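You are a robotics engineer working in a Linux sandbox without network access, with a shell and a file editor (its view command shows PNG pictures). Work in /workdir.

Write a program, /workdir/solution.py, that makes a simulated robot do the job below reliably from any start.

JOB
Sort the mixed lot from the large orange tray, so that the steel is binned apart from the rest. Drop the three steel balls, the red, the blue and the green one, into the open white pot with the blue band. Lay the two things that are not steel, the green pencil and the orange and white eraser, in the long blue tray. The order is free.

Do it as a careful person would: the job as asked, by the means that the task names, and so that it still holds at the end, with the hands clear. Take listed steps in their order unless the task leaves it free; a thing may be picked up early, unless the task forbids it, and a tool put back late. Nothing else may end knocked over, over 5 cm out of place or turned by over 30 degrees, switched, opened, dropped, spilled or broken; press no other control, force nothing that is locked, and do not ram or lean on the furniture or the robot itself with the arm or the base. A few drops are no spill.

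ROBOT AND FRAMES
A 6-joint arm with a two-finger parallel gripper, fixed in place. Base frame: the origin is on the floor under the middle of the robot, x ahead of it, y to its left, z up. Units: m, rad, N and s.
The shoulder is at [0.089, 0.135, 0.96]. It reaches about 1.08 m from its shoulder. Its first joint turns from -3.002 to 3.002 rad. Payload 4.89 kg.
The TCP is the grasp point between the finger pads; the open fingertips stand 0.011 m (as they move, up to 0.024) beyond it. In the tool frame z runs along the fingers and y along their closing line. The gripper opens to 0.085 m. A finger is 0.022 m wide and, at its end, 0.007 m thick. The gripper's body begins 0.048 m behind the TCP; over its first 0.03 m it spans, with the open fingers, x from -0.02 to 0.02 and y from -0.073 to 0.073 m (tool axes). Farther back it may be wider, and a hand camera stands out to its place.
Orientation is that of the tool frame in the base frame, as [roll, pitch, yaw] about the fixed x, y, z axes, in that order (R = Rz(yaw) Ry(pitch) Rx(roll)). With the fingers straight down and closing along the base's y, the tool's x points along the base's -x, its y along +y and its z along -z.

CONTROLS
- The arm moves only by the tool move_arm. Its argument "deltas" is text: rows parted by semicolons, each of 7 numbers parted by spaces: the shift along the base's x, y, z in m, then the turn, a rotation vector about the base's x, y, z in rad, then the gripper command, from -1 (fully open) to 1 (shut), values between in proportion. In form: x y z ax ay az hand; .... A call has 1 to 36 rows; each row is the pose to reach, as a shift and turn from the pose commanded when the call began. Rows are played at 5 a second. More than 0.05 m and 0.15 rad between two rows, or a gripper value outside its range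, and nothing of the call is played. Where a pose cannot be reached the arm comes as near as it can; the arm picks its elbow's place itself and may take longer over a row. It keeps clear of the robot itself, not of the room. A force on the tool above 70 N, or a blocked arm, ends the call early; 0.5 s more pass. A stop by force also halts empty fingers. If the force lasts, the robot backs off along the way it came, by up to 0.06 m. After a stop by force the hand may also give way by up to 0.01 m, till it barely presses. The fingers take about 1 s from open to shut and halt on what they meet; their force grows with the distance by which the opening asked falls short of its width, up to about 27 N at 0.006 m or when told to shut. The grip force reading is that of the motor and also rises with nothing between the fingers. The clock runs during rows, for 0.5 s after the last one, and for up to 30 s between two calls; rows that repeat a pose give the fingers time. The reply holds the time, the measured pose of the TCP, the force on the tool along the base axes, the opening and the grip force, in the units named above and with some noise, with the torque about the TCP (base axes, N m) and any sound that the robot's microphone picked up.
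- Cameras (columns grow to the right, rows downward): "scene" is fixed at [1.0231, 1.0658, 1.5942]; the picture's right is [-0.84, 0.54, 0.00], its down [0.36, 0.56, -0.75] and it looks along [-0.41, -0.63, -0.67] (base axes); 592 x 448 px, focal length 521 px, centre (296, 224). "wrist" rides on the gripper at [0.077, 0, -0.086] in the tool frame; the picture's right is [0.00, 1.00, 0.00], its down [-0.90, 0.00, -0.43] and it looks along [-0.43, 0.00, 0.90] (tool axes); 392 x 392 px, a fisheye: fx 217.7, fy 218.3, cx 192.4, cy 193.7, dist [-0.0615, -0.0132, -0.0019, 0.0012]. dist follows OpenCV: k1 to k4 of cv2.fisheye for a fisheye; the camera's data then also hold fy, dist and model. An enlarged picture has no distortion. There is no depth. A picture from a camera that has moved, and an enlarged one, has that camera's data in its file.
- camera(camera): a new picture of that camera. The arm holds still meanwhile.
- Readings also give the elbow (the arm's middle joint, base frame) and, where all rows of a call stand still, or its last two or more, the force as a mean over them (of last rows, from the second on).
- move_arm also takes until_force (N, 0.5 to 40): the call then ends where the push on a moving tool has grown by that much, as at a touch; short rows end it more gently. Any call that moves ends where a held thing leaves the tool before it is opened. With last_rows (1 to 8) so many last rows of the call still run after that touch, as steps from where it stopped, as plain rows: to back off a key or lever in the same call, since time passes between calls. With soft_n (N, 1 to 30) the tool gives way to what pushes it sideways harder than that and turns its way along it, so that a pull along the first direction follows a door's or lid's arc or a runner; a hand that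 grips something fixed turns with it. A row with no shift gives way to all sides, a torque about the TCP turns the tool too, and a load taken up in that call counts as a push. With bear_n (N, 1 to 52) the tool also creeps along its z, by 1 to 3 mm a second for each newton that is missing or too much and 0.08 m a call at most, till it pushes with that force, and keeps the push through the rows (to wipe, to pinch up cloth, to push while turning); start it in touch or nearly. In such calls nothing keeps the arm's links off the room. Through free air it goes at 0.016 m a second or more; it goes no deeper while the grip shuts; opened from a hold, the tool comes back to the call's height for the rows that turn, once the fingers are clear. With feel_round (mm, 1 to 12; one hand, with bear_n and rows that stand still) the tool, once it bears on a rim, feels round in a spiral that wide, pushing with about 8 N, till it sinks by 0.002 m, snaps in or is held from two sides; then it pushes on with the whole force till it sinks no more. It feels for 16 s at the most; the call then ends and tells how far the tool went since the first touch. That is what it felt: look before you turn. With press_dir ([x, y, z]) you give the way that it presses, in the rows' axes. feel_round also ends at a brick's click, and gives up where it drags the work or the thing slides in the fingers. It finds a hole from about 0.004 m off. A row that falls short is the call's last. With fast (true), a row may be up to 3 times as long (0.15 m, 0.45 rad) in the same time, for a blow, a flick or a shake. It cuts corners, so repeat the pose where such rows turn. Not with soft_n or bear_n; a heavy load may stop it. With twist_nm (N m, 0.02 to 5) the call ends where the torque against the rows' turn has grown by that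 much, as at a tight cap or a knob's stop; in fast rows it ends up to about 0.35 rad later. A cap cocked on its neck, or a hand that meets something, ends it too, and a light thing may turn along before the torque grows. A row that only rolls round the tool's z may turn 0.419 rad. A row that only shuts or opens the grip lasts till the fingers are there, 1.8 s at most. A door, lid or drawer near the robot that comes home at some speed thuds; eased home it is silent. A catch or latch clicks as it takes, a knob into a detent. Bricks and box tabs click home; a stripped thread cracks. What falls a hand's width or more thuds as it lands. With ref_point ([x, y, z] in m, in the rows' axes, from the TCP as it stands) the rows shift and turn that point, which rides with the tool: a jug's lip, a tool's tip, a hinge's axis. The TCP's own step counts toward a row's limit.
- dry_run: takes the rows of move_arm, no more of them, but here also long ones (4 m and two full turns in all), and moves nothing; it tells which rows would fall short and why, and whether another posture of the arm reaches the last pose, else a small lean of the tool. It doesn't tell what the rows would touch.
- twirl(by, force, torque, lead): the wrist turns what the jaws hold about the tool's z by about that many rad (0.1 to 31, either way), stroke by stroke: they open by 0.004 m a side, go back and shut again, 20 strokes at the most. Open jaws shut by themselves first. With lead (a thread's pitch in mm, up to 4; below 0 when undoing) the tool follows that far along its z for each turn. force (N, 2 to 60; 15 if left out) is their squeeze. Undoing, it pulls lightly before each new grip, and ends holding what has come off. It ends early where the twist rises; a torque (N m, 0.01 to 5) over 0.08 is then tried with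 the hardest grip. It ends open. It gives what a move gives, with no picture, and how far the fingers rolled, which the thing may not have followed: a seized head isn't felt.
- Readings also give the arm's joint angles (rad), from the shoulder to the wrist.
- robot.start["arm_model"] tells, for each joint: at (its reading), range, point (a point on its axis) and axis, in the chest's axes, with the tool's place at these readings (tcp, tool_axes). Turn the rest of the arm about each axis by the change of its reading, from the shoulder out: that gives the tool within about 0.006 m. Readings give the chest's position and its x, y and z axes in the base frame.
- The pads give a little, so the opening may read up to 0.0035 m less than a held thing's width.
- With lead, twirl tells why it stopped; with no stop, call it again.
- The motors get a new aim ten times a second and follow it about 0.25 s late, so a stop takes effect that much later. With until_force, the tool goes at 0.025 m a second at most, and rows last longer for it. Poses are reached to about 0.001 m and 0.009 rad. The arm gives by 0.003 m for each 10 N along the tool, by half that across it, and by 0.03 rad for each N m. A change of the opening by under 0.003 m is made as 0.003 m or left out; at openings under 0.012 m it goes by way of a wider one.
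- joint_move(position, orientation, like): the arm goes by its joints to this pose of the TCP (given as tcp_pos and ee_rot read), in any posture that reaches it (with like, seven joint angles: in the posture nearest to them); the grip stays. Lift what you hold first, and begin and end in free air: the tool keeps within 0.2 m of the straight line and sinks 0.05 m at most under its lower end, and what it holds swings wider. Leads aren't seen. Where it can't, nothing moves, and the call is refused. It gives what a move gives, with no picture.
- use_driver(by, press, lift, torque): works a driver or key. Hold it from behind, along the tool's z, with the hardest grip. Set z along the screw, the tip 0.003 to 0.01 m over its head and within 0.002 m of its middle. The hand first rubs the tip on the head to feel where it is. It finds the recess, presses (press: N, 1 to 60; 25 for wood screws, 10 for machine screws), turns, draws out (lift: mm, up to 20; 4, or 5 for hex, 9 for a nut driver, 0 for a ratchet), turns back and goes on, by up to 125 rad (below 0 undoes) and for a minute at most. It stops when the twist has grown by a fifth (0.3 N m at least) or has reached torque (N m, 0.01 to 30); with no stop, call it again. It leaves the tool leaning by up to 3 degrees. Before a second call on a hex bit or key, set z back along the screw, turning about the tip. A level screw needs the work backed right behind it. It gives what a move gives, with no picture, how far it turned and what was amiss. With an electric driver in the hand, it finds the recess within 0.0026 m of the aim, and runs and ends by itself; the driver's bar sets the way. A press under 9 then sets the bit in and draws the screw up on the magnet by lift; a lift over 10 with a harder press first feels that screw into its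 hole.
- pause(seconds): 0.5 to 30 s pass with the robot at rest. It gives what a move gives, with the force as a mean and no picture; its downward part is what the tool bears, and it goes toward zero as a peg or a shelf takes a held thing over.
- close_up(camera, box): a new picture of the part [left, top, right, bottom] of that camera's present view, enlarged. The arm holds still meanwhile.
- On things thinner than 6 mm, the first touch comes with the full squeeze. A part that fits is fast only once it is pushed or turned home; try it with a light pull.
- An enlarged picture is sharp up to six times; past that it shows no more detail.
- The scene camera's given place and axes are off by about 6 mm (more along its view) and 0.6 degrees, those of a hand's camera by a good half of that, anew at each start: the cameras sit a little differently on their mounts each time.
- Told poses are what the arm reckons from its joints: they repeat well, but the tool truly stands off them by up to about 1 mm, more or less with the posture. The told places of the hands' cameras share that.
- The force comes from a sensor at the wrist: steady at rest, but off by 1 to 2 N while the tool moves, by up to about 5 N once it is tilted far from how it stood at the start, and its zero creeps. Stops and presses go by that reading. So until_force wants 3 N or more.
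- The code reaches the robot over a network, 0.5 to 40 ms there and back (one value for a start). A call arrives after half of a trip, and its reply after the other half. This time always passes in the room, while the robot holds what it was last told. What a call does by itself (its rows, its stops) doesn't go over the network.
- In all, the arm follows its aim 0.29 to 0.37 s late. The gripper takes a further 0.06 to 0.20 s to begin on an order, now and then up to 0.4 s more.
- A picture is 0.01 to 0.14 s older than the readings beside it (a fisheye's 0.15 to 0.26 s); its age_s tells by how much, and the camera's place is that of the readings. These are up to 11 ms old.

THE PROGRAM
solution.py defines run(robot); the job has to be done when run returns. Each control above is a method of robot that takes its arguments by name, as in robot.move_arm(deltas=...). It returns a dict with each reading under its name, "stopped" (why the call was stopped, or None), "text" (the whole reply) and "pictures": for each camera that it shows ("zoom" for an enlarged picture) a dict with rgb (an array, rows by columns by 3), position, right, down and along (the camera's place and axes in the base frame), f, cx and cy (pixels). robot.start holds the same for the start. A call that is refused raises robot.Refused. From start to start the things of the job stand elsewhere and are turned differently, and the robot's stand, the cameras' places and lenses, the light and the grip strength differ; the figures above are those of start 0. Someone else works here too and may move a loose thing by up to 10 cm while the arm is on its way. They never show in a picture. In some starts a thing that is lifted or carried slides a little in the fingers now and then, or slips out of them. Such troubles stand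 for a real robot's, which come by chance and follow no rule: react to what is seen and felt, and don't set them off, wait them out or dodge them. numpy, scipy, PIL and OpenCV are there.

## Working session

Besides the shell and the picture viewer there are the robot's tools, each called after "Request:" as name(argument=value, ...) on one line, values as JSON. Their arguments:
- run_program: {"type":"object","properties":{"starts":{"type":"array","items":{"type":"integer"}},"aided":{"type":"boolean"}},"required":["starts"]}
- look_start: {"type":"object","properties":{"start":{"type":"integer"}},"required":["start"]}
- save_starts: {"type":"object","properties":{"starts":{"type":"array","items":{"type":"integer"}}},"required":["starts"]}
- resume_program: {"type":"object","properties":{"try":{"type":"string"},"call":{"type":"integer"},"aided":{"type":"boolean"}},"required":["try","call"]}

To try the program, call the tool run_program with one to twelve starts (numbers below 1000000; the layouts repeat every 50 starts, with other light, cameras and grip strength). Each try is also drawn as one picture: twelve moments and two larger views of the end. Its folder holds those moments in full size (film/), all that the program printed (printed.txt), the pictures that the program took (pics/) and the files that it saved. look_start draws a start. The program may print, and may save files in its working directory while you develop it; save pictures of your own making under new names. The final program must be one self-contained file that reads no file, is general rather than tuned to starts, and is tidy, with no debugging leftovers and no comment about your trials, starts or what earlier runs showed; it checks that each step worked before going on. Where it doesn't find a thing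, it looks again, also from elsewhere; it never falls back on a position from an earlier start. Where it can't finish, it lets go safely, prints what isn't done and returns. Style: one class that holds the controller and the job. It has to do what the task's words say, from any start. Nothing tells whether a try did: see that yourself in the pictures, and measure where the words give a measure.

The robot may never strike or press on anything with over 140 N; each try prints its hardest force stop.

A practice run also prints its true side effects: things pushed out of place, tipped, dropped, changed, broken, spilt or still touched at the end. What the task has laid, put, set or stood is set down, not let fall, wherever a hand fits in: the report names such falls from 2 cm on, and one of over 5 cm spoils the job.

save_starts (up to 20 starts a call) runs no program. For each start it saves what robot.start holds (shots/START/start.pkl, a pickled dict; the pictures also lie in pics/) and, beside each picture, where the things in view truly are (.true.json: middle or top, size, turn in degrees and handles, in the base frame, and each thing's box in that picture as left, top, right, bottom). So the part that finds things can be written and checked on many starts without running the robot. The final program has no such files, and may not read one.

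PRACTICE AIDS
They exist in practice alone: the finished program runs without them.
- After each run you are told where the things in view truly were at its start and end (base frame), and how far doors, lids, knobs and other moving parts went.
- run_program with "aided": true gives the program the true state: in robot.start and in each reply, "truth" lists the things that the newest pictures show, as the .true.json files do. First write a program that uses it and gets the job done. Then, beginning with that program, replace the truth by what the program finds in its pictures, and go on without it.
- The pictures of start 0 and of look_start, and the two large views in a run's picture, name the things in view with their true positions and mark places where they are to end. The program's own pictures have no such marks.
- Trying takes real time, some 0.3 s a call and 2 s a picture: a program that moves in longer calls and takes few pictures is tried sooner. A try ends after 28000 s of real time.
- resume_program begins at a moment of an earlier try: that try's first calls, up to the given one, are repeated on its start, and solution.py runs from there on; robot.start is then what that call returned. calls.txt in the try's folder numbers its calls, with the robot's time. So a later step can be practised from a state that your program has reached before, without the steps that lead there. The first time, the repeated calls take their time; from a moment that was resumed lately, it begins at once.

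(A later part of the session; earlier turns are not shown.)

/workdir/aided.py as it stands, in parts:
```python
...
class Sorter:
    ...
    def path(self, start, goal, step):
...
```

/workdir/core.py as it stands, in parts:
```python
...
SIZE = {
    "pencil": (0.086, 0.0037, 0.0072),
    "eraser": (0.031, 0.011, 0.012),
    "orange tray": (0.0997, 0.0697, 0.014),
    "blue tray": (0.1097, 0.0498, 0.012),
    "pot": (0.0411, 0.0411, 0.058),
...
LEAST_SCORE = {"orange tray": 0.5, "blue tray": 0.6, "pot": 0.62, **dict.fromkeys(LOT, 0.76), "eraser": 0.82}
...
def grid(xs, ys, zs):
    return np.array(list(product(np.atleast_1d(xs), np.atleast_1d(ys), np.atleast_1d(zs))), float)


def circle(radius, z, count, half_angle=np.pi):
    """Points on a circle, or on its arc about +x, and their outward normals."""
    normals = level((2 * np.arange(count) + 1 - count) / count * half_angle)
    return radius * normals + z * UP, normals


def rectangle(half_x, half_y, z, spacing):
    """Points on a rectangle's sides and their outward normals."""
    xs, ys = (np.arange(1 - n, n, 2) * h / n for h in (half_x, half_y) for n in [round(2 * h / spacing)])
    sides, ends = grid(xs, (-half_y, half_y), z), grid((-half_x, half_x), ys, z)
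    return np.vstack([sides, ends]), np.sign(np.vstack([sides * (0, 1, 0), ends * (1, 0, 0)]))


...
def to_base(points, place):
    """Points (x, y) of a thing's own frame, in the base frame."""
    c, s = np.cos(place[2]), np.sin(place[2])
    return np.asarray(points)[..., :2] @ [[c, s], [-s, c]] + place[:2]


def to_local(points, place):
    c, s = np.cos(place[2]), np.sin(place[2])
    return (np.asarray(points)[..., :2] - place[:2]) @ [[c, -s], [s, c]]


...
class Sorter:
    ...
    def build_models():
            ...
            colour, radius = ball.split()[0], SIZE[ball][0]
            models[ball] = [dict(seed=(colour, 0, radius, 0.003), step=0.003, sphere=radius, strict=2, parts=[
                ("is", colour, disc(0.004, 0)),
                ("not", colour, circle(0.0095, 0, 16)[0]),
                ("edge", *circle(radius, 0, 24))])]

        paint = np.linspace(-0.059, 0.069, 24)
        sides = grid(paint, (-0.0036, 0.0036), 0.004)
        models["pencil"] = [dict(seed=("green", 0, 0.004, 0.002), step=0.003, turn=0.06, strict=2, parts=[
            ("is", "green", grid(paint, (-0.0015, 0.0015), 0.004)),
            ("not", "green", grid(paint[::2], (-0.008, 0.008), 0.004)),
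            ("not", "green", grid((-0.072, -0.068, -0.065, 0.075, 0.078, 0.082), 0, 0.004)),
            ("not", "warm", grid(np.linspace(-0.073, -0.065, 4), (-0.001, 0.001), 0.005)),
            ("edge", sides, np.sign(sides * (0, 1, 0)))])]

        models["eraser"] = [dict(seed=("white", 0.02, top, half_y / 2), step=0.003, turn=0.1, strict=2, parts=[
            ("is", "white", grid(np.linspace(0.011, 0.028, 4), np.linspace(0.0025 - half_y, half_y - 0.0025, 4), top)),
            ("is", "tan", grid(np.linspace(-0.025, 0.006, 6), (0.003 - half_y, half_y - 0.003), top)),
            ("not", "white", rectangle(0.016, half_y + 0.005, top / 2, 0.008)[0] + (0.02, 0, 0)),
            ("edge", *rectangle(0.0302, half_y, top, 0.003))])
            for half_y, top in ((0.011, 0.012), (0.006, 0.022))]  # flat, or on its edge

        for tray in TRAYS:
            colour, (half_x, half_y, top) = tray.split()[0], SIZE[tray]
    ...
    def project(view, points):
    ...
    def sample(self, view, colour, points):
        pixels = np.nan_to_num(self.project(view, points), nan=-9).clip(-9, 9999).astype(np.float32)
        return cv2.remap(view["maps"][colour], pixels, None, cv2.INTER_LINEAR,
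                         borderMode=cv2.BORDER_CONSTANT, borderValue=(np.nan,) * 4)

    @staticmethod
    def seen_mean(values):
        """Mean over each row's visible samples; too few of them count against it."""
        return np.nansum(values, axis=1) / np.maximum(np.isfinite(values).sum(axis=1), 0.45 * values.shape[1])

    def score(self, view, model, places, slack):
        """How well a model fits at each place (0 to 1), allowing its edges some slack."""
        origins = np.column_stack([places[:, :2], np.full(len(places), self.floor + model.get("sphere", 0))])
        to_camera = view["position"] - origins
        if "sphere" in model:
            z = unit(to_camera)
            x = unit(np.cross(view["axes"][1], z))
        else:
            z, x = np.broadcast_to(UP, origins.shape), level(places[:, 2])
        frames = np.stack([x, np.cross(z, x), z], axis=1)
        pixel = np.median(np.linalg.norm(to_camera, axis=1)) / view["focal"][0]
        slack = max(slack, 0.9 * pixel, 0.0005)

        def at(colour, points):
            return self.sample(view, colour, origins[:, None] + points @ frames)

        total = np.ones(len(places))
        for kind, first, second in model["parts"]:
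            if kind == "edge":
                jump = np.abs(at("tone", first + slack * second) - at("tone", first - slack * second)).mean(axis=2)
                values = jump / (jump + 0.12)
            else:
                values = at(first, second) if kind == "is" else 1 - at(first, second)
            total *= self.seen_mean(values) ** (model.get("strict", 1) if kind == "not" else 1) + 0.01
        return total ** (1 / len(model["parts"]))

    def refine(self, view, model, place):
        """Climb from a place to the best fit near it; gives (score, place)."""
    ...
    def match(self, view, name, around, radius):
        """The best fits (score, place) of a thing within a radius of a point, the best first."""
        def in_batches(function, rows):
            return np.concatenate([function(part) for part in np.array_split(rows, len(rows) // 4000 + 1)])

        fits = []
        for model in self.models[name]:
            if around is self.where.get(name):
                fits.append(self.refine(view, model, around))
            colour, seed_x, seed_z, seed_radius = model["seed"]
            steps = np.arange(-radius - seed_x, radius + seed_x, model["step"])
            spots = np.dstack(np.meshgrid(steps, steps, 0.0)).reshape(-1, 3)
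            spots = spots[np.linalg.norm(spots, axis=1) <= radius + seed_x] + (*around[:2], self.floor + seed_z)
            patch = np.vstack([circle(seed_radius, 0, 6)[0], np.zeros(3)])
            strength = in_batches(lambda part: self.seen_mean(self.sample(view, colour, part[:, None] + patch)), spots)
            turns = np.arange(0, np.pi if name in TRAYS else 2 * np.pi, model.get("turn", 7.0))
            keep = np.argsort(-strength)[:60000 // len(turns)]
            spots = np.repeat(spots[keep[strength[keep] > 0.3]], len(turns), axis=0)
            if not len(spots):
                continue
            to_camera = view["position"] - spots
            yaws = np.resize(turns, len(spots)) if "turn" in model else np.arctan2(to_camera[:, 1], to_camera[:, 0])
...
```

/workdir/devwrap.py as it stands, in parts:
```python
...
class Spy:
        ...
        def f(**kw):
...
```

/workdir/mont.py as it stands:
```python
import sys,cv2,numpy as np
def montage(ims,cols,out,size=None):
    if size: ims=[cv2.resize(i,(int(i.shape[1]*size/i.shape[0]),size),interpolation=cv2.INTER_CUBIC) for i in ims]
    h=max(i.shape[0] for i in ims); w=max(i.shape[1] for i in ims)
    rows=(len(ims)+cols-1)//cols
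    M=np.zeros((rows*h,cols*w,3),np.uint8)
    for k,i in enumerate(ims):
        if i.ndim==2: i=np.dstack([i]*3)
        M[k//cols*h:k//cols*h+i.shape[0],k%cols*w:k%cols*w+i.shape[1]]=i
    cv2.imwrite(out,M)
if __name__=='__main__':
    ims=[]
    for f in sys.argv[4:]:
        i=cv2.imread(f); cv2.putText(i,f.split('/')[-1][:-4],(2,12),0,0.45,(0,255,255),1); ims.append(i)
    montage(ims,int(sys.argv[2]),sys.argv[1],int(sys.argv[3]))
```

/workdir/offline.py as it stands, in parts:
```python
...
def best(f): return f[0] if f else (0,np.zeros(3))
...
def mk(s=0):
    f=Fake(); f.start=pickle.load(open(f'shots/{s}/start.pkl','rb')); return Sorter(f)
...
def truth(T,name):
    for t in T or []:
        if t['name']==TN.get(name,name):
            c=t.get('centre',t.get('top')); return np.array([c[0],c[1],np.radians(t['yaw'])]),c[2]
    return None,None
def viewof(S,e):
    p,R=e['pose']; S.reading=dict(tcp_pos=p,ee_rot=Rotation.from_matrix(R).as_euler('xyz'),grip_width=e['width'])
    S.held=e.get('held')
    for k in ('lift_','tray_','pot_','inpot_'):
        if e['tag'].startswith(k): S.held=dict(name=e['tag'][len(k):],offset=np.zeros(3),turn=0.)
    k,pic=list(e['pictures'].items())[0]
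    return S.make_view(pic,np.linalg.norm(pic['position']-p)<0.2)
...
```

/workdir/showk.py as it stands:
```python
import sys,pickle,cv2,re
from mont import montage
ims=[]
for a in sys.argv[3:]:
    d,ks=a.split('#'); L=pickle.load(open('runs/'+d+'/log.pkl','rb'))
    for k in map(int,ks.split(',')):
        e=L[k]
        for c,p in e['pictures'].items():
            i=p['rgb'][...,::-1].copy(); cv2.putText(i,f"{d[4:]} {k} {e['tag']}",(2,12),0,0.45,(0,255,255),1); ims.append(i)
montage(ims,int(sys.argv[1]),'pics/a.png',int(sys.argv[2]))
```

```bash
cd /workdir; python3 showk.py 4 392 '020_start20#31,33,35,39,43,45,49,57'; grep -n "TRUE pencil" runs/020_start20/dev.txt; python3 - <<'E'
import pickle
L=pickle.load(open('/workdir/runs/020_start20/log.pkl','rb'))
for k in (31,57):
    print([t for t in L[k]['truth'] if t['name'] in('pencil','blue rail tray')])
E
```

```text
[{'name': 'blue rail tray', 'top': [0.387, 0.848, 0.802], 'size': [0.214, 0.094], 'yaw': -72.0}, {'name': 'pencil', 'centre': [0.433, 0.748, 0.818], 'size': [0.172, 0.008, 0.008], 'yaw': -65.0, 'tilt': 110, 'foot_top_z': [0.8, 0.835]}, {'name': 'blue rail tray', 'centre': [0.387, 0.848, 0.807], 'size': [0.22, 0.1, 0.014], 'yaw': -72.0, 'tilt': 0, 'foot_top_z': [0.8, 0.814]}]
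[{'name': 'blue rail tray', 'top': [0.387, 0.848, 0.802], 'size': [0.214, 0.094], 'yaw': -72.0}, {'name': 'pencil', 'centre': [0.433, 0.748, 0.817], 'size': [0.172, 0.008, 0.008], 'yaw': -65.0, 'tilt': 110, 'foot_top_z': [0.8, 0.835]}, {'name': 'blue rail tray', 'centre': [0.387, 0.848, 0.807], 'size': [0.22, 0.1, 0.014], 'yaw': -72.0, 'tilt': 0, 'foot_top_z': [0.8, 0.814]}]
```

View /workdir/pics/a.png

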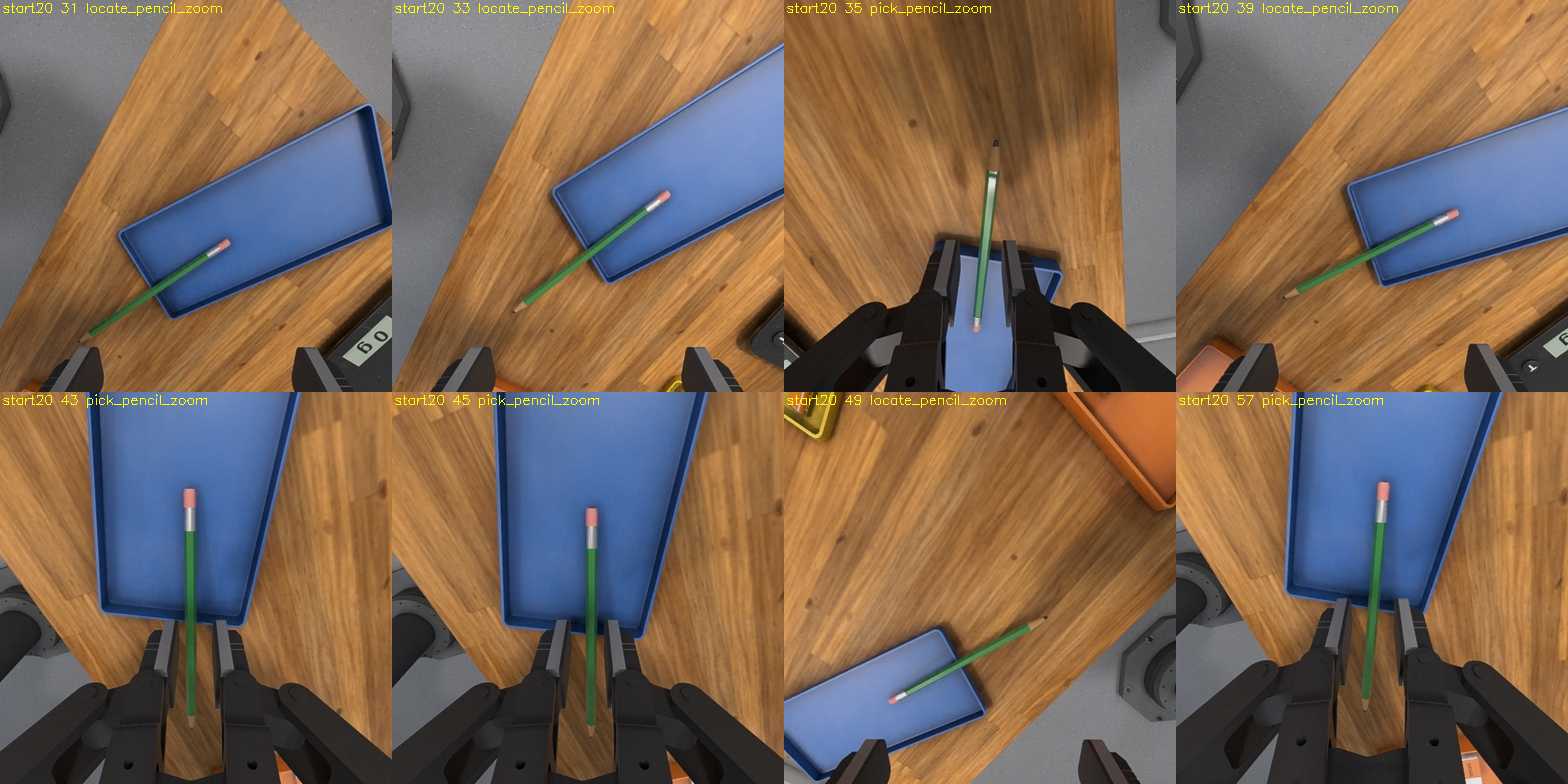

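```bash
cd /workdir; cat offline.py; grep -h "lay_eraser_zoom: find pencil" runs/020*/dev.txt | cut -c1-150; grep -n "#2[0-9] " runs/020_start105/dev.txt | cut -c1-170; tail -32 runs/020_start179/dev.txt | cut -c1-170
```

```text
import pickle,glob,json,numpy as np,cv2,time,importlib,sys
from scipy.spatial.transform import Rotation
from scipy.optimize import least_squares
import core
from core import *
if not hasattr(Sorter,'pose'):
    Sorter.pose=lambda s:(np.array(s.reading['tcp_pos']),Rotation.from_euler('xyz',s.reading['ee_rot']).as_matrix())
    Sorter.tip_length=staticmethod(lambda w:0.0243-0.057+np.sqrt(0.057**2-(w/2-0.0063)**2))
def best(f): return f[0] if f else (0,np.zeros(3))
class Fake: Refused=RuntimeError
def mk(s=0):
    f=Fake(); f.start=pickle.load(open(f'shots/{s}/start.pkl','rb')); return Sorter(f)
TN={'pot':'ball pot',"pot's side":'ball pot','blue tray':'blue rail tray','orange tray':'orange block tray'}
def truth(T,name):
    for t in T or []:
        if t['name']==TN.get(name,name):
            c=t.get('centre',t.get('top')); return np.array([c[0],c[1],np.radians(t['yaw'])]),c[2]
    return None,None
def viewof(S,e):
    p,R=e['pose']; S.reading=dict(tcp_pos=p,ee_rot=Rotation.from_matrix(R).as_euler('xyz'),grip_width=e['width'])
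    S.held=e.get('held')
    for k in ('lift_','tray_','pot_','inpot_'):
        if e['tag'].startswith(k): S.held=dict(name=e['tag'][len(k):],offset=np.zeros(3),turn=0.)
    k,pic=list(e['pictures'].items())[0]
    return S.make_view(pic,np.linalg.norm(pic['position']-p)<0.2)
def ortho(S,v,rgb,place,hx,hy,z,res):
    xs=np.arange(-hx,hx,res); ys=np.arange(hy,-hy,-res)
    P=to_base(np.dstack(np.meshgrid(xs,ys)),place); P=np.dstack([P,np.full(P.shape[:2],z)])
    return cv2.remap(rgb,S.project(v,P).astype(np.float32),None,cv2.INTER_CUBIC)
def calib(S,L):
    obs=[]
    for e in L:
        if e['tag'] in('cal_zoom',) or e['tag'].endswith('ball_zoom') and e['tag'].startswith('hover'):
            v=viewof(S,e)
            for b in BALLS:
                t,z=truth(e['truth'],b)
                if t is None or (e['tag'].startswith('hover') and b not in e['tag']): continue
                sc,pl=best(S.match(v,b,t,0.02))
                if sc>0.5: obs.append((v,np.array([t[0],t[1],0.80835]),S.project(v,np.array([pl[0],pl[1],S.floor+0.00635]))))
    def res(m):
        r=[m[:3]/0.004*0.0003,m[3:]/0.007*0.0003]
        for v,P,px in obs:
            w=dict(v); w['position'],w['axes']=S.mounted(v,m)
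            r.append((S.project(w,P)-px)/v['focal']*np.linalg.norm(P-v['position']))
        return np.concatenate(r)*1000
    o=least_squares(res,np.zeros(6),x_scale=0.003); S.mount=o.x
    return o.x,np.sqrt(np.mean(o.fun[6:]**2)),len(obs)
  [220.5] #69 lay_eraser_zoom: find pencil ['0.88/0.78'] [0.465 0.778 1.046] err 21.1 -0.4 -0.1
  [225.9] #69 lay_eraser_zoom: find pencil ['0.89/0.85'] [0.351 0.729 2.79 ] err 21.9 -1.0 -0.1
  [241.8] #71 lay_eraser_zoom: find pencil ['0.92/0.87'] [0.425 0.746 5.31 ] err -1.5 0.3 0.2
  [244.6] #73 lay_eraser_zoom: find pencil ['0.92/0.87'] [0.425 0.747 5.321] err -2.1 0.6 0.9
  [214.7] #63 lay_eraser_zoom: find pencil ['0.90/0.82'] [0.42  0.806 2.4  ] err 20.3 0.4 0.5
  [211.6] #63 lay_eraser_zoom: find pencil ['0.89/0.84'] [0.529 0.81  2.55 ] err 21.4 -0.8 0.1
  [221.2] #67 lay_eraser_zoom: find pencil ['0.86/0.82'] [0.43  0.689 3.398] err 28.7 0.9 0.7
  [216.1] #65 lay_eraser_zoom: find pencil ['0.90/0.86'] [0.492 0.691 2.494] err 22.1 0.2 -0.1
  [222.0] #67 lay_eraser_zoom: find pencil ['0.91/0.82'] [0.496 0.777 2.404] err 21.8 0.5 -0.3
  [225.8] #65 lay_eraser_zoom: find pencil ['0.89/0.82'] [0.311 0.823 2.929] err 24.4 1.3 0.8
  [226.6] #65 lay_eraser_zoom: find pencil ['0.92/0.87'] [0.472 0.786 3.094] err 24.0 -0.3 0.3
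  [225.5] #63 lay_eraser_zoom: find pencil ['0.84/0.75'] [0.417 0.763 2.573] err 24.4 0.0 0.4
  [394.1] #109 lay_eraser_zoom: find pencil ['0.85/0.73'] [0.377 0.813 1.89 ] err 23.4 0.6 0.3
28:  [39.8] #21 locate_pot_zoom: find pot ['0.89'] [ 0.788  0.441 -1.584] err -0.5 0.4
29:  [39.8] #21 locate_pot_zoom: find orange tray ['0.29/0.29', '0.74/0.50'] [0.69  0.588 2.353] err 1.6 -0.7 -0.2
30:  [39.8] #21 locate_pot_zoom: find pencil ['0.57/0.10', '0.77/0.60'] [0.705 0.52  2.366] err 60.4 1.2 0.6
31:  [39.8] #21 locate_pot_zoom: find blue ball ['0.01', '0.71'] [ 0.728  0.546 -1.053] err 0.5 2.1
32:  [45.5] #23 locate_blue tray_zoom: find blue tray ['0.84/0.60'] [0.462 0.806 1.047] err 0.4 -1.2 -0.0
33:  [47.8] #25 locate_blue tray_zoom: find blue tray ['0.84/0.64'] [0.461 0.806 1.05 ] err 0.6 -0.1 0.2
34:  [51.9] #27 locate_pencil_zoom: find pencil ['0.90/0.70'] [0.66  0.564 5.494] err -1.9 0.8 -0.2
35:  [54.0] #29 locate_pencil_zoom: find pencil ['0.90/0.72'] [0.661 0.563 5.494] err -0.9 0.3 -0.2
36:  [54.0] #29 locate_pencil_zoom: find orange tray ['0.84/0.59'] [0.689 0.591 2.356] err -0.3 0.7 0.0
37:  [54.0] #29 locate_pencil_zoom: find red ball ['0.93'] [ 0.76   0.569 -2.228] err -0.1 0.5
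38:  [54.0] #29 locate_pencil_zoom: find blue ball ['0.90/0.68'] [ 0.728  0.545 -1.053] err -0.0 0.7
39:  [54.0] #29 locate_pencil_zoom: find green ball ['0.91/0.64'] [ 0.717  0.598 -0.957] err -0.6 -0.2
40:  [54.0] #29 locate_pencil_zoom: find eraser ['0.92/0.83'] [0.672 0.643 5.494] err -0.7 0.0 -0.2
  [279.4] #85 pick_pencil_zoom: find pencil ['0.91/0.82'] [0.395 0.777 5.715] err -2.4 -0.7 0.4
  [281.4] #87 pick_pencil_zoom: find pencil ['0.91/0.85'] [0.395 0.776 5.715] err -1.9 -0.8 0.4
  [287.4] touch h=-1.5 z=0.8262 aimerr [ 0.9 -0.1 -0. ] xyerr [0.6 0.1] F [-0.8, -0.1, 1.3] lean 0.00
  [290.8] shut 0.0068 F [-0.5, -0.2, 0.4]
  [294.2] #89 lay_pencil_zoom: find blue tray ['0.89/0.74'] [0.407 0.795 2.575] err -0.1 0.3 -0.5
  [294.2] #89 lay_pencil_zoom: find eraser ['0.81/0.56'] [0.415 0.808 5.725] err 0.0 -0.6 0.0
  [301.4] touch h=-1.4 z=0.8272 aimerr [ 0.1 -0.2 -0.1] xyerr [-0.  0.] F [0.0, -0.4, 1.5] lean 0.00
  [302.7] let go pencil w 0.0068 at [0.409 0.766 0.828] lean 0.00 F [-0.3, -0.1, 0.2]
  [309.6] #91 locate_pencil_zoom: find pencil ['0.93/0.83'] [0.396 0.776 5.715] err -1.1 0.4 -0.6
  [309.6] #91 locate_pencil_zoom: find eraser ['0.93/0.62'] [0.415 0.808 5.706] err -0.4 0.1 -1.1
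  [309.6] #91 locate_pencil_zoom: find blue tray ['0.86/0.65'] [0.407 0.796 2.578] err -0.3 0.5 -0.3
  [314.0] #93 locate_eraser_zoom: find eraser ['0.94/0.61'] [0.415 0.809 5.719] err -0.6 0.3 -0.3
  [314.0] #93 locate_eraser_zoom: find pencil ['0.92/0.82'] [0.397 0.777 5.719] err -1.3 1.3 -0.3
  [314.0] #93 locate_eraser_zoom: find blue tray ['0.88/0.64'] [0.407 0.796 2.578] err -0.2 0.8 -0.3
  [314.0] #95 PRINT True true tilt 0
  [322.6] #97 locate_green ball_zoom: find green ball ['0.90'] [ 0.94   0.244 -1.448] err -0.1 -0.0
  [322.6] #97 locate_green ball_zoom: find red ball ['0.89'] [ 0.908  0.25  -0.295] err -1.0 0.7
  [322.6] #97 locate_green ball_zoom: find blue ball ['0.88'] [0.942 0.224 1.672] err -0.2 -0.0
  [322.6] #97 locate_green ball_zoom: find pot ['0.89/0.48'] [ 0.941  0.244 -0.491] err -0.1 -0.4
  [324.5] #99 locate_blue ball_zoom: find blue ball ['0.88'] [0.942 0.224 1.672] err -0.2 0.2
  [324.5] #99 locate_blue ball_zoom: find red ball ['0.90'] [ 0.908  0.25  -0.295] err -1.0 0.5
  [324.5] #99 locate_blue ball_zoom: find green ball ['0.90'] [ 0.94   0.244 -1.442] err 0.1 0.1
  [324.5] #99 locate_blue ball_zoom: find pot ['0.89/0.48'] [ 0.941  0.244 -0.491] err 0.0 -0.4
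  [326.4] #101 locate_red ball_zoom: find red ball ['0.90'] [ 0.908  0.25  -0.293] err -0.9 0.6
  [326.4] #101 locate_red ball_zoom: find blue ball ['0.89'] [0.943 0.224 1.657] err 0.5 -0.2
  [326.4] #101 locate_red ball_zoom: find green ball ['0.90'] [ 0.94   0.244 -1.487] err 0.0 -0.1
  [326.4] #101 locate_red ball_zoom: find pot ['0.90/0.47', '0.87/0.38'] [ 0.941  0.244 -1.547] err 0.4 0.2
  [331.8] #103 locate_pencil_zoom: find pencil ['0.91/0.83'] [0.397 0.776 5.719] err -0.8 0.6 -0.3
  [331.8] #103 locate_pencil_zoom: find eraser ['0.95/0.62'] [0.415 0.809 5.725] err -0.7 0.5 0.0
  [331.8] #103 locate_pencil_zoom: find blue tray ['0.89/0.65'] [0.407 0.796 2.578] err -0.2 0.7 -0.3
Everything is sorted.
END 331.8 cpu 48
```

```bash
cd /workdir; grep -nE "pencil" runs/020_start179/dev.txt | cut -c1-150 | tail -32 | head -24; cat > t12.py <<'E'
from offline import *
from mont import montage
np.set_printoptions(suppress=True,linewidth=200,precision=2)
n='pencil'; ims=[]
for a in sys.argv[1:]:
    d,k=a.split('#'); L=pickle.load(open('runs/'+d+'/log.pkl','rb')); e=L[int(k)]; S=mk()
    S.mount=e['mount']; S.floor=e['floor']; v=viewof(S,e); t,z=truth(e['truth'],n)
    F=S.match(v,n,t,0.11); sc,pl=F[0]
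    m=S.models[n][0]
    for q in (pl,t):
        print(a,'%.2f'%S.score(v,m,q[None],0.0005)[0],to_local(q,t)*1000,np.array([S.score(v,dict(m,parts=[p]),q[None],0.0005)[0] for p in m['parts']]))
    im=list(e['pictures'].values())[0]['rgb'][...,::-1].copy()
    im[np.isnan(v['maps']['green'])]//=2
    P=to_base(rectangle(*SIZE[n][:2],0,0.004)[0],pl); px=S.project(v,np.column_stack([P,np.full(len(P),S.floor+0.004)]))
    for p in px:
        if np.isfinite(p).all(): cv2.circle(im,tuple(int(x) for x in p),1,(255,0,255),-1)
    ims.append(im); ims.append(cv2.cvtColor((np.nan_to_num(v['maps']['green'],nan=0.3)*255).astype(np.uint8),cv2.COLOR_GRAY2BGR))
montage(ims,4,'pics/a.png',392)
E
python3 t12.py '020_start105#69' '020_start110#69' '020_start20#45' '020_start20#57'
```

```text
34:  [48.8] #23 locate_pencil_zoom: find eraser ['0.93/0.84'] [0.707 0.608 5.494] err -0.4 0.1 -0.2
35:GRASP pencil [[0.0, 0.0, 0.0], [0.0, 0.0, -1.0], 0.0174, 0.0074, 0.0] t 0.1
36:  [56.0] #25 pick_pencil_zoom: find pencil ['0.95/0.82'] [0.695 0.529 5.494] err -1.7 0.7 -0.2
39:  [72.5] #27 lay_pencil_zoom: find blue tray ['0.89/0.78'] [0.407 0.796 2.578] err -0.5 0.3 -0.3
41:  [80.0] let go pencil w 0.0068 at [0.396 0.778 0.829] lean 0.00 F [-0.1, 0.6, 0.6]
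42:  [86.6] #29 locate_pencil_zoom: find pencil ['0.91/0.84'] [0.396 0.777 5.711] err -1.5 -0.2 0.2
43:  [86.6] #29 locate_pencil_zoom: find blue tray ['0.86/0.66'] [0.407 0.795 2.581] err -0.3 0.3 -0.1
94:  [225.5] #63 lay_eraser_zoom: find pencil ['0.84/0.75'] [0.417 0.763 2.573] err 24.4 0.0 0.4
98:  [239.6] #65 locate_eraser_zoom: find pencil ['0.82/0.80'] [0.414 0.765 5.719] err 20.1 -0.1 0.7
102:  [244.0] #69 locate_eraser_zoom: find pencil ['0.82/0.79'] [0.413 0.765 5.715] err 19.5 -0.1 0.4
117:  [261.7] #79 locate_pencil_zoom: find pencil ['0.87/0.87'] [0.418 0.764 2.573] err 23.8 1.3 0.4
118:  [261.7] #79 locate_pencil_zoom: find eraser ['0.95/0.69'] [0.415 0.808 5.725] err -0.2 0.4 0.0
119:  [261.7] #79 locate_pencil_zoom: find blue tray ['0.89/0.65'] [0.407 0.796 2.578] err -0.2 0.6 -0.3
120:  [266.0] #81 locate_pencil_zoom: find pencil ['0.87/0.87'] [0.418 0.764 2.569] err 23.8 1.3 0.2
121:  [266.0] #81 locate_pencil_zoom: find eraser ['0.95/0.69'] [0.415 0.809 5.725] err -0.6 0.5 0.0
122:  [266.0] #81 locate_pencil_zoom: find blue tray ['0.88/0.65'] [0.407 0.796 2.578] err -0.2 0.6 -0.3
123:  [270.5] #83 locate_pencil_zoom: find pencil ['0.87/0.87'] [0.418 0.764 2.565] err 24.3 1.3 -0.0
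124:  [270.5] #83 locate_pencil_zoom: find eraser ['0.95/0.69'] [0.415 0.809 5.725] err -0.3 0.6 0.0
125:  [270.5] #83 locate_pencil_zoom: find blue tray ['0.89/0.66'] [0.407 0.796 2.578] err -0.2 0.8 -0.3
126:GRASP pencil [[0.0144, -0.0094, 0.0], [0.0, 0.0, -1.0], 0.0174, 0.0074, 3.1416] t 0.1
127:  [279.4] #85 pick_pencil_zoom: find pencil ['0.91/0.82'] [0.395 0.777 5.715] err -2.4 -0.7 0.4
128:  [281.4] #87 pick_pencil_zoom: find pencil ['0.91/0.85'] [0.395 0.776 5.715] err -1.9 -0.8 0.4
131:  [294.2] #89 lay_pencil_zoom: find blue tray ['0.89/0.74'] [0.407 0.795 2.575] err -0.1 0.3 -0.5
132:  [294.2] #89 lay_pencil_zoom: find eraser ['0.81/0.56'] [0.415 0.808 5.725] err 0.0 -0.6 0.0
020_start105#69 0.88 [21.09 -0.41] [0.88 1.01 1.01 1.01 0.58]
020_start105#69 0.35 [0. 0.] [1.01 1.01 1.01 0.01 0.54]
020_start110#69 0.89 [22.35 -0.97] [0.86 1.01 1.01 1.01 0.63]
020_start110#69 0.35 [0. 0.] [0.97 1.01 1.01 0.01 0.55]
020_start20#45 0.86 [36.83 -0.2 ] [0.88 1.01 1.01 1.01 0.52]
020_start20#45 0.74 [0. 0.] [1.01 1.01 0.37 1.01 0.57]
020_start20#57 0.86 [46.08  0.85] [0.9  1.01 1.01 1.01 0.52]
020_start20#57 0.69 [0. 0.] [1.01 1.01 0.26 1.01 0.6 ]
```

View /workdir/pics/a.png

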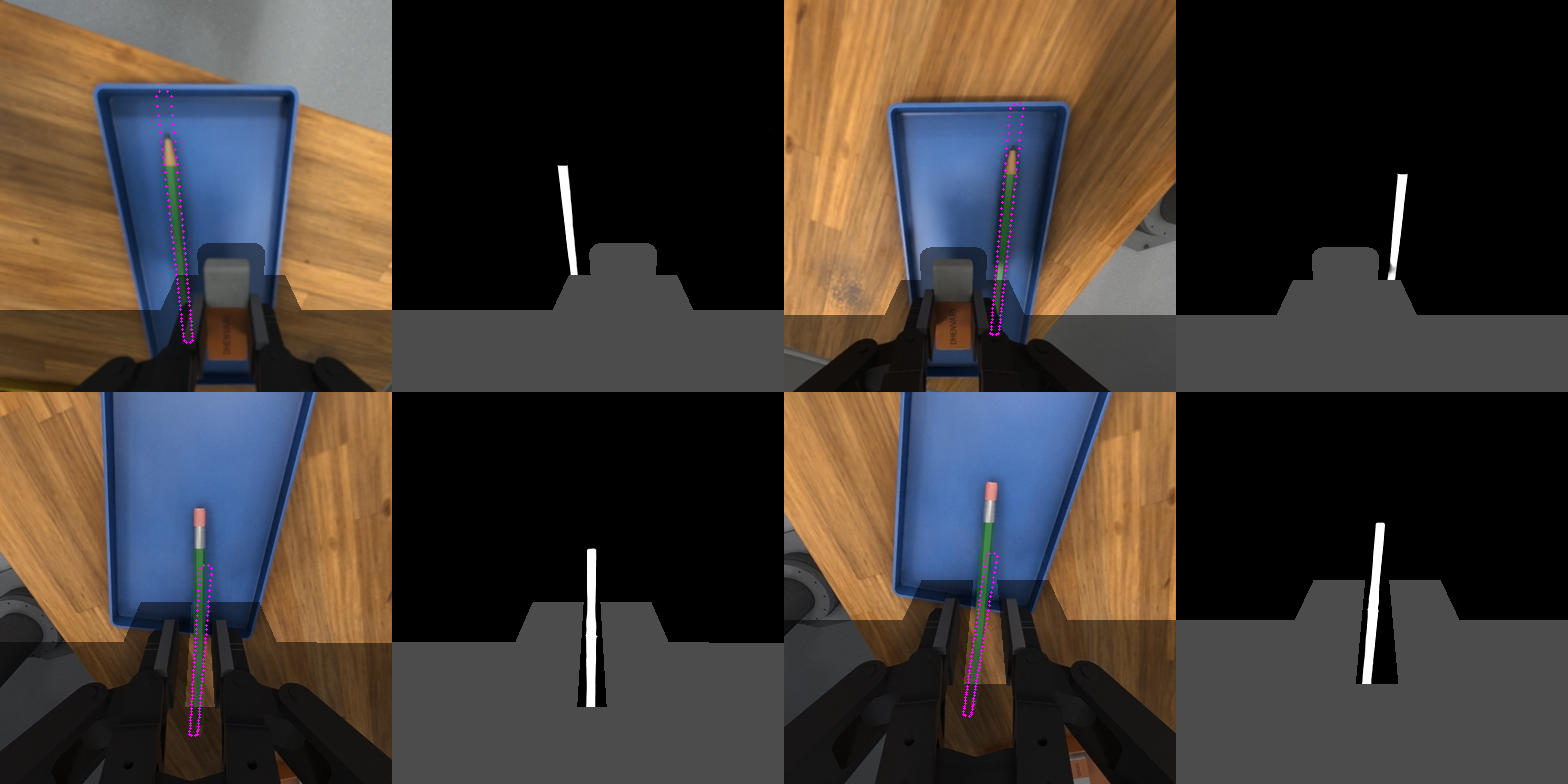

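```bash
cd /workdir; nproc; free -g | head -2; cp core.py core_v3.py; cat > t13.py <<'E'
import os
os.environ['OMP_NUM_THREADS']='1'; os.environ['OPENBLAS_NUM_THREADS']='1'
from offline import *
from collections import defaultdict
from multiprocessing import Pool
cv2.setNumThreads(1)
n='pencil'
def one(d):
    out=[]
    if not os.path.exists(d+'/log.pkl'): return out
    L=pickle.load(open(d+'/log.pkl','rb')); S=mk(); rng=np.random.default_rng(0)
    for k,e in enumerate(L):
        if not e['tag'].endswith('zoom') or not e['truth'] or 'mount' not in e or not e['mount'].any(): continue
        if not e['tag'].startswith(('locate_pencil','pick_pencil','lay_eraser','locate_eraser','locate_pot','locate_green')): continue
        if e['held'] and e['held']['name']==n: continue
        t,z=truth(e['truth'],n)
        if t is None: continue
        S.mount=e['mount']; S.floor=e['floor']; v=viewof(S,e)
        P=to_base(grid(np.linspace(-.086,.086,20),0,0),t); vis=np.isfinite(S.sample(v,'green',np.column_stack([P,np.full(20,z)])[None])).mean()
        F=S.match(v,n,t+np.append(rng.normal(0,0.02,2),0),0.11)
        sc,pl=best(F); l=to_local(pl,t)*1000
        bad=[f[0] for f in F if abs(to_local(f[1],t)[1])>0.012 or abs(np.sin(f[1][2]-t[2]))>0.25]
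        out.append((e['tag'][:11]+('' if z<0.811 else ' propped')+(' part' if vis<0.45 else ''),sc,abs(l[0]),abs(l[1]),max(bad+[0]),f'{d[5:]}#{k}'))
    return out
R=defaultdict(list)
with Pool(os.cpu_count()) as p:
    for o in p.map(one,sorted(sum((glob.glob(a) for a in sys.argv[1:]),[]))):
        for x in o: R[x[0]].append(x[1:])
for k,a in sorted(R.items()):
    s=np.array([x[:4] for x in a]); ok=s[:,0]>LEAST_SCORE[n]-0.12
    print(f'{k:24} n={len(a):3} score min {s[:,0].min():.2f} ({a[s[:,0].argmin()][4]}) p10 {np.percentile(s[:,0],10):.2f} med {np.median(s[:,0]):.2f} | along med {np.median(s[:,1]):.1f} >12: {(s[ok,1]>12).sum()} max {(s[:,1]*ok).max():.0f} ({a[(s[:,1]*ok).argmax()][4]}) lat max {(s[:,2]*ok).max():.1f} false {s[:,3].max():.2f} ({a[s[:,3].argmax()][4]})')
E
time python3 t13.py 'runs/020*' 'runs/016*' 'runs/015*'
```

```text
2
               total        used        free      shared  buff/cache   available
Mem:               3           0           3           0           0           3
lay_eraser_              n= 29 score min 0.85 (020_start20#109) p10 0.88 med 0.92 | along med 1.4 >12: 11 max 24 (020_start119#63) lat max 1.3 false 0.00 (015_start13#60)
locate_eras              n= 65 score min 0.75 (020_start112#73) p10 0.86 med 0.92 | along med 1.2 >12: 8 max 36 (020_start110#75) lat max 1.6 false 0.00 (015_start13#62)
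locate_eras part         n= 39 score min 0.00 (015_start13#50) p10 0.00 med 0.00 | along med 379.4 >12: 4 max 41 (015_start9#44) lat max 4.8 false 0.66 (020_start111#57)
locate_gree part         n= 95 score min 0.00 (015_start13#88) p10 0.00 med 0.00 | along med 263.0 >12: 2 max 39 (016_start21#66) lat max 1.6 false 0.52 (020_start119#49)
locate_penc              n= 95 score min 0.75 (016_start27#30) p10 0.89 med 0.92 | along med 0.9 >12: 1 max 24 (016_start27#30) lat max 2.1 false 0.00 (015_start13#32)
locate_penc propped      n= 11 score min 0.86 (020_start20#69) p10 0.86 med 0.87 | along med 9.3 >12: 4 max 15 (020_start20#33) lat max 4.7 false 0.00 (020_start20#31)
locate_pot_ part         n= 15 score min 0.00 (020_start105#19) p10 0.00 med 0.00 | along med 70.0 >12: 0 max 0 (020_start105#19) lat max 0.0 false 0.00 (020_start105#19)
pick_pencil              n= 29 score min 0.89 (016_start17#26) p10 0.90 med 0.92 | along med 1.7 >12: 0 max 3 (020_start112#25) lat max 1.3 false 0.00 (015_start13#44)
pick_pencil propped      n= 11 score min 0.83 (020_start20#47) p10 0.83 med 0.85 | along med 7.5 >12: 3 max 38 (020_start20#45) lat max 2.2 false 0.00 (020_start20#35)
real	0m43.132s
user	1m1.227s
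sys	0m9.972s
```

```bash
cd /workdir; python3 - <<'E'
s=open('core.py').read()
s=s.replace('''            ("is", "green", grid(paint, (-0.0015, 0.0015), 0.004)),
''','''            ("is", "green", grid(paint, (-0.0015, 0.0015), 0.004)),
            ("is", "green", grid((-0.057, -0.052, 0.061, 0.066), (-0.002, 0, 0.002), 0.004)),
''')
s=s.replace('''            if kind == "edge":
                jump = np.abs(at("tone", first + slack * second) - at("tone", first - slack * second)).mean(axis=2)
                values = jump / (jump + 0.12)
            else:
                values = at(first, second) if kind == "is" else 1 - at(first, second)
            total *= self.seen_mean(values) ** (model.get("strict", 1) if kind == "not" else 1) + 0.01
''','''            if kind == "edge":
                jump = np.abs(at("tone", first + slack * second) - at("tone", first - slack * second)).mean(axis=2)
                fit = self.seen_mean(jump / (jump + 0.12))
            elif kind == "is":
                fit = self.seen_mean(at(first, second))
            else:
                fit = (1 - self.seen_mean(at(first, second), 0.01)) ** model.get("strict", 1)
            total *= fit + 0.01
''')
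s=s.replace('''    def seen_mean(values):
        """Mean over each row's visible samples; too few of them count against it."""
        return np.nansum(values, axis=1) / np.maximum(np.isfinite(values).sum(axis=1), 0.45 * values.shape[1])
''','''    def seen_mean(values, least=0.45):
        """Mean over each row's visible samples, lowered where their share is under the least."""
        return np.nansum(values, axis=1) / np.maximum(np.isfinite(values).sum(axis=1), least * values.shape[1])
''')
open('core.py','w').write(s)
E
time python3 t13.py 'runs/020*' 'runs/016*' 'runs/015*'
```

```text
lay_eraser_              n= 29 score min 0.75 (020_start20#109) p10 0.92 med 0.94 | along med 1.7 >12: 2 max 19 (020_start20#109) lat max 1.6 false 0.00 (015_start13#60)
locate_eras              n= 65 score min 0.65 (020_start110#71) p10 0.80 med 0.93 | along med 0.9 >12: 4 max 80 (020_start110#75) lat max 1.6 false 0.00 (015_start13#62)
locate_eras part         n= 39 score min 0.00 (015_start13#50) p10 0.00 med 0.00 | along med 379.4 >12: 0 max 0 (015_start13#50) lat max 0.0 false 0.25 (020_start105#63)
locate_gree part         n= 95 score min 0.00 (015_start13#88) p10 0.00 med 0.00 | along med 263.0 >12: 0 max 0 (015_start13#88) lat max 0.0 false 0.00 (015_start13#88)
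locate_penc              n= 95 score min 0.77 (016_start27#30) p10 0.88 med 0.93 | along med 0.8 >12: 0 max 9 (016_start27#30) lat max 2.7 false 0.00 (015_start13#32)
locate_penc propped      n= 11 score min 0.84 (020_start20#39) p10 0.84 med 0.84 | along med 9.3 >12: 3 max 15 (020_start20#33) lat max 2.9 false 0.00 (020_start20#31)
locate_pot_ part         n= 15 score min 0.00 (020_start105#19) p10 0.00 med 0.00 | along med 70.0 >12: 0 max 0 (020_start105#19) lat max 0.0 false 0.00 (020_start105#19)
pick_pencil              n= 29 score min 0.82 (015_start13#44) p10 0.90 med 0.93 | along med 1.5 >12: 0 max 3 (016_start23#26) lat max 1.3 false 0.00 (015_start13#44)
pick_pencil propped      n= 11 score min 0.82 (020_start20#57) p10 0.83 med 0.85 | along med 13.2 >12: 6 max 73 (020_start20#43) lat max 2.2 false 0.00 (020_start20#35)
real	0m44.594s
user	1m3.758s
sys	0m9.257s
```

```bash
cd /workdir; python3 t12.py '020_start20#109' '020_start110#71' '020_start110#75' '016_start27#30' '020_start20#43' '015_start13#44'
```

```text
020_start20#109 0.75 [18.94  0.57] [0.66 0.5  1.01 1.01 0.78 0.68]
020_start20#109 0.86 [0. 0.] [0.67 0.95 1.01 1.01 1.01 0.63]
020_start110#71 0.65 [80.14 -1.14] [0.41 0.43 1.01 0.98 1.01 0.44]
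020_start110#71 0.78 [0. 0.] [0.48 0.79 1.01 0.93 1.01 0.63]
020_start110#75 0.65 [80.3  -0.89] [0.41 0.43 1.01 1.   1.01 0.43]
020_start110#75 0.77 [0. 0.] [0.44 0.75 1.01 0.95 1.01 0.63]
016_start27#30 0.77 [ 9.19 -2.86] [0.51 0.72 1.01 1.01 0.99 0.56]
016_start27#30 0.74 [0. 0.] [0.45 0.72 1.01 0.88 1.01 0.58]
020_start20#43 0.89 [-1.23 -2.17] [1.01 1.01 1.01 1.01 1.01 0.48]
020_start20#43 0.74 [0. 0.] [1.01 1.   1.01 0.26 1.01 0.59]
015_start13#44 0.82 [-1.03 -1.32] [0.84 0.54 1.01 1.01 1.01 0.64]
015_start13#44 0.73 [0. 0.] [0.79 0.43 1.01 1.01 0.78 0.58]
```

View /workdir/pics/a.png

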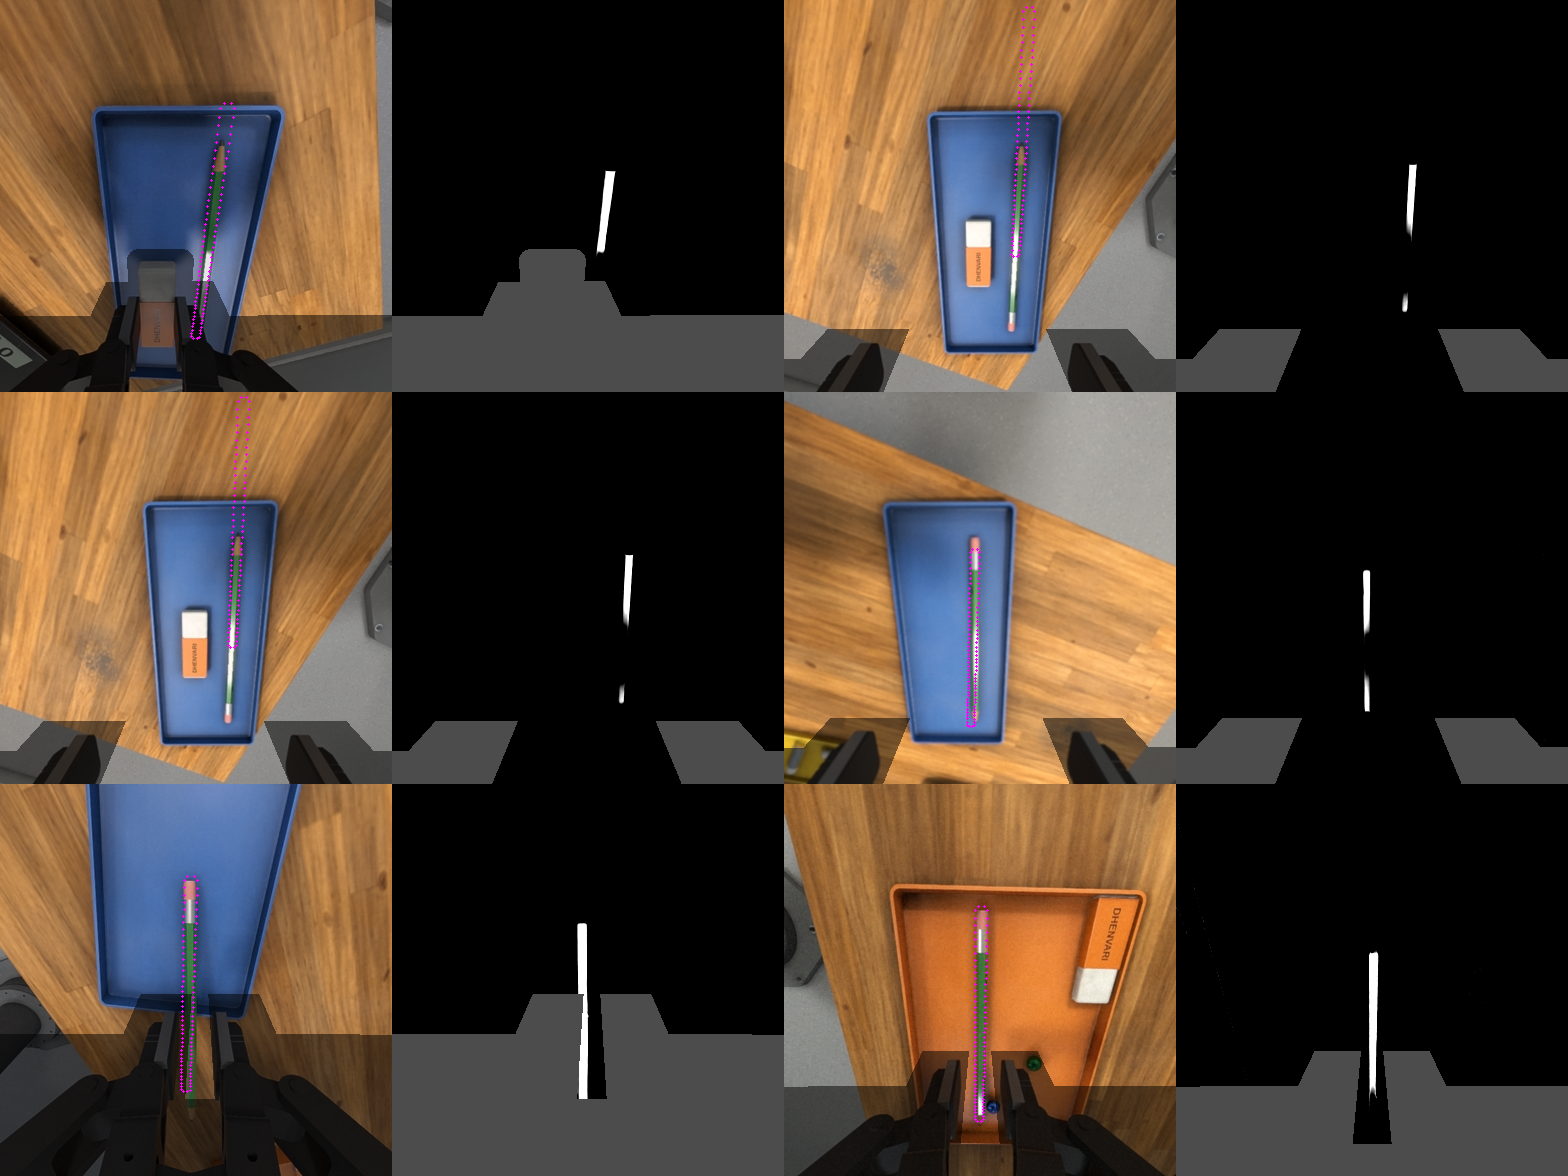

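```bash
cd /workdir; python3 - <<'E'
s=open('core.py').read()
old=s[s.index('        models["pencil"] = ['):s.index('        models["eraser"] = [')]
new='''        models["pencil"] = [dict(seed=("green", x, 0.004, 0.002), step=0.003, turn=0.06, strict=2, parts=[
            ("is", "green", grid(paint, (-0.0015, 0.0015), 0.004)),
            ("is", "green", grid((-0.057, -0.052, 0.061, 0.066), (-0.002, 0, 0.002), 0.004)),
            ("not", "green", grid(paint[::2], (-0.008, 0.008), 0.004)),
            ("not", "green", grid((-0.072, -0.068, -0.065, 0.075, 0.078, 0.082), (-0.003, 0, 0.003), 0.004)),
            ("not", "warm", grid(np.linspace(-0.073, -0.065, 4), (-0.001, 0.001), 0.005)),
            ("edge", sides, np.sign(sides * (0, 1, 0)))])
            for x in (-0.05, 0.005, 0.06)]  # glare may whiten any one stretch of it

'''
s=s.replace(old,new)
s=s.replace('''            steps = np.arange(-radius - seed_x, radius + seed_x, model["step"])
            spots = np.dstack(np.meshgrid(steps, steps, 0.0)).reshape(-1, 3)
            spots = spots[np.linalg.norm(spots, axis=1) <= radius + seed_x] + (*around[:2], self.floor + seed_z)
''','''            reach = radius + abs(seed_x)
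            steps = np.arange(-reach, reach, model["step"])
            spots = np.dstack(np.meshgrid(steps, steps, 0.0)).reshape(-1, 3)
            spots = spots[np.linalg.norm(spots, axis=1) <= reach] + (*around[:2], self.floor + seed_z)
''')
open('core.py','w').write(s)
E
time python3 t13.py 'runs/020*' 'runs/016*' 'runs/015*'
```

```text
lay_eraser_              n= 29 score min 0.89 (020_start179#63) p10 0.92 med 0.94 | along med 1.6 >12: 1 max 12 (016_start21#44) lat max 1.3 false 0.69 (020_start110#69)
locate_eras              n= 65 score min 0.78 (020_start20#111) p10 0.89 med 0.93 | along med 1.0 >12: 0 max 4 (016_start21#40) lat max 1.9 false 0.00 (015_start13#62)
locate_eras part         n= 39 score min 0.00 (015_start13#50) p10 0.00 med 0.00 | along med 379.4 >12: 0 max 5 (015_start9#50) lat max 0.9 false 0.63 (015_start9#44)
locate_gree part         n= 95 score min 0.00 (015_start13#88) p10 0.00 med 0.00 | along med 263.0 >12: 1 max 106 (016_start21#66) lat max 1.0 false 0.00 (015_start13#88)
locate_penc              n= 95 score min 0.79 (020_start179#81) p10 0.88 med 0.93 | along med 0.9 >12: 0 max 4 (020_start179#79) lat max 1.7 false 0.65 (020_start20#27)
locate_penc propped      n= 11 score min 0.84 (020_start20#33) p10 0.85 med 0.87 | along med 8.4 >12: 1 max 15 (020_start20#33) lat max 3.4 false 0.00 (020_start20#31)
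locate_pot_ part         n= 15 score min 0.00 (020_start105#19) p10 0.00 med 0.00 | along med 70.0 >12: 0 max 0 (020_start105#19) lat max 0.0 false 0.56 (020_start105#21)
pick_pencil              n= 29 score min 0.82 (015_start13#44) p10 0.91 med 0.93 | along med 1.5 >12: 0 max 3 (016_start23#26) lat max 1.3 false 0.69 (016_start16#44)
pick_pencil propped      n= 11 score min 0.80 (020_start20#47) p10 0.81 med 0.86 | along med 5.1 >12: 3 max 17 (020_start20#71) lat max 2.4 false 0.74 (020_start20#37)
real	2m6.847s
user	3m3.707s
sys	0m24.830s
```

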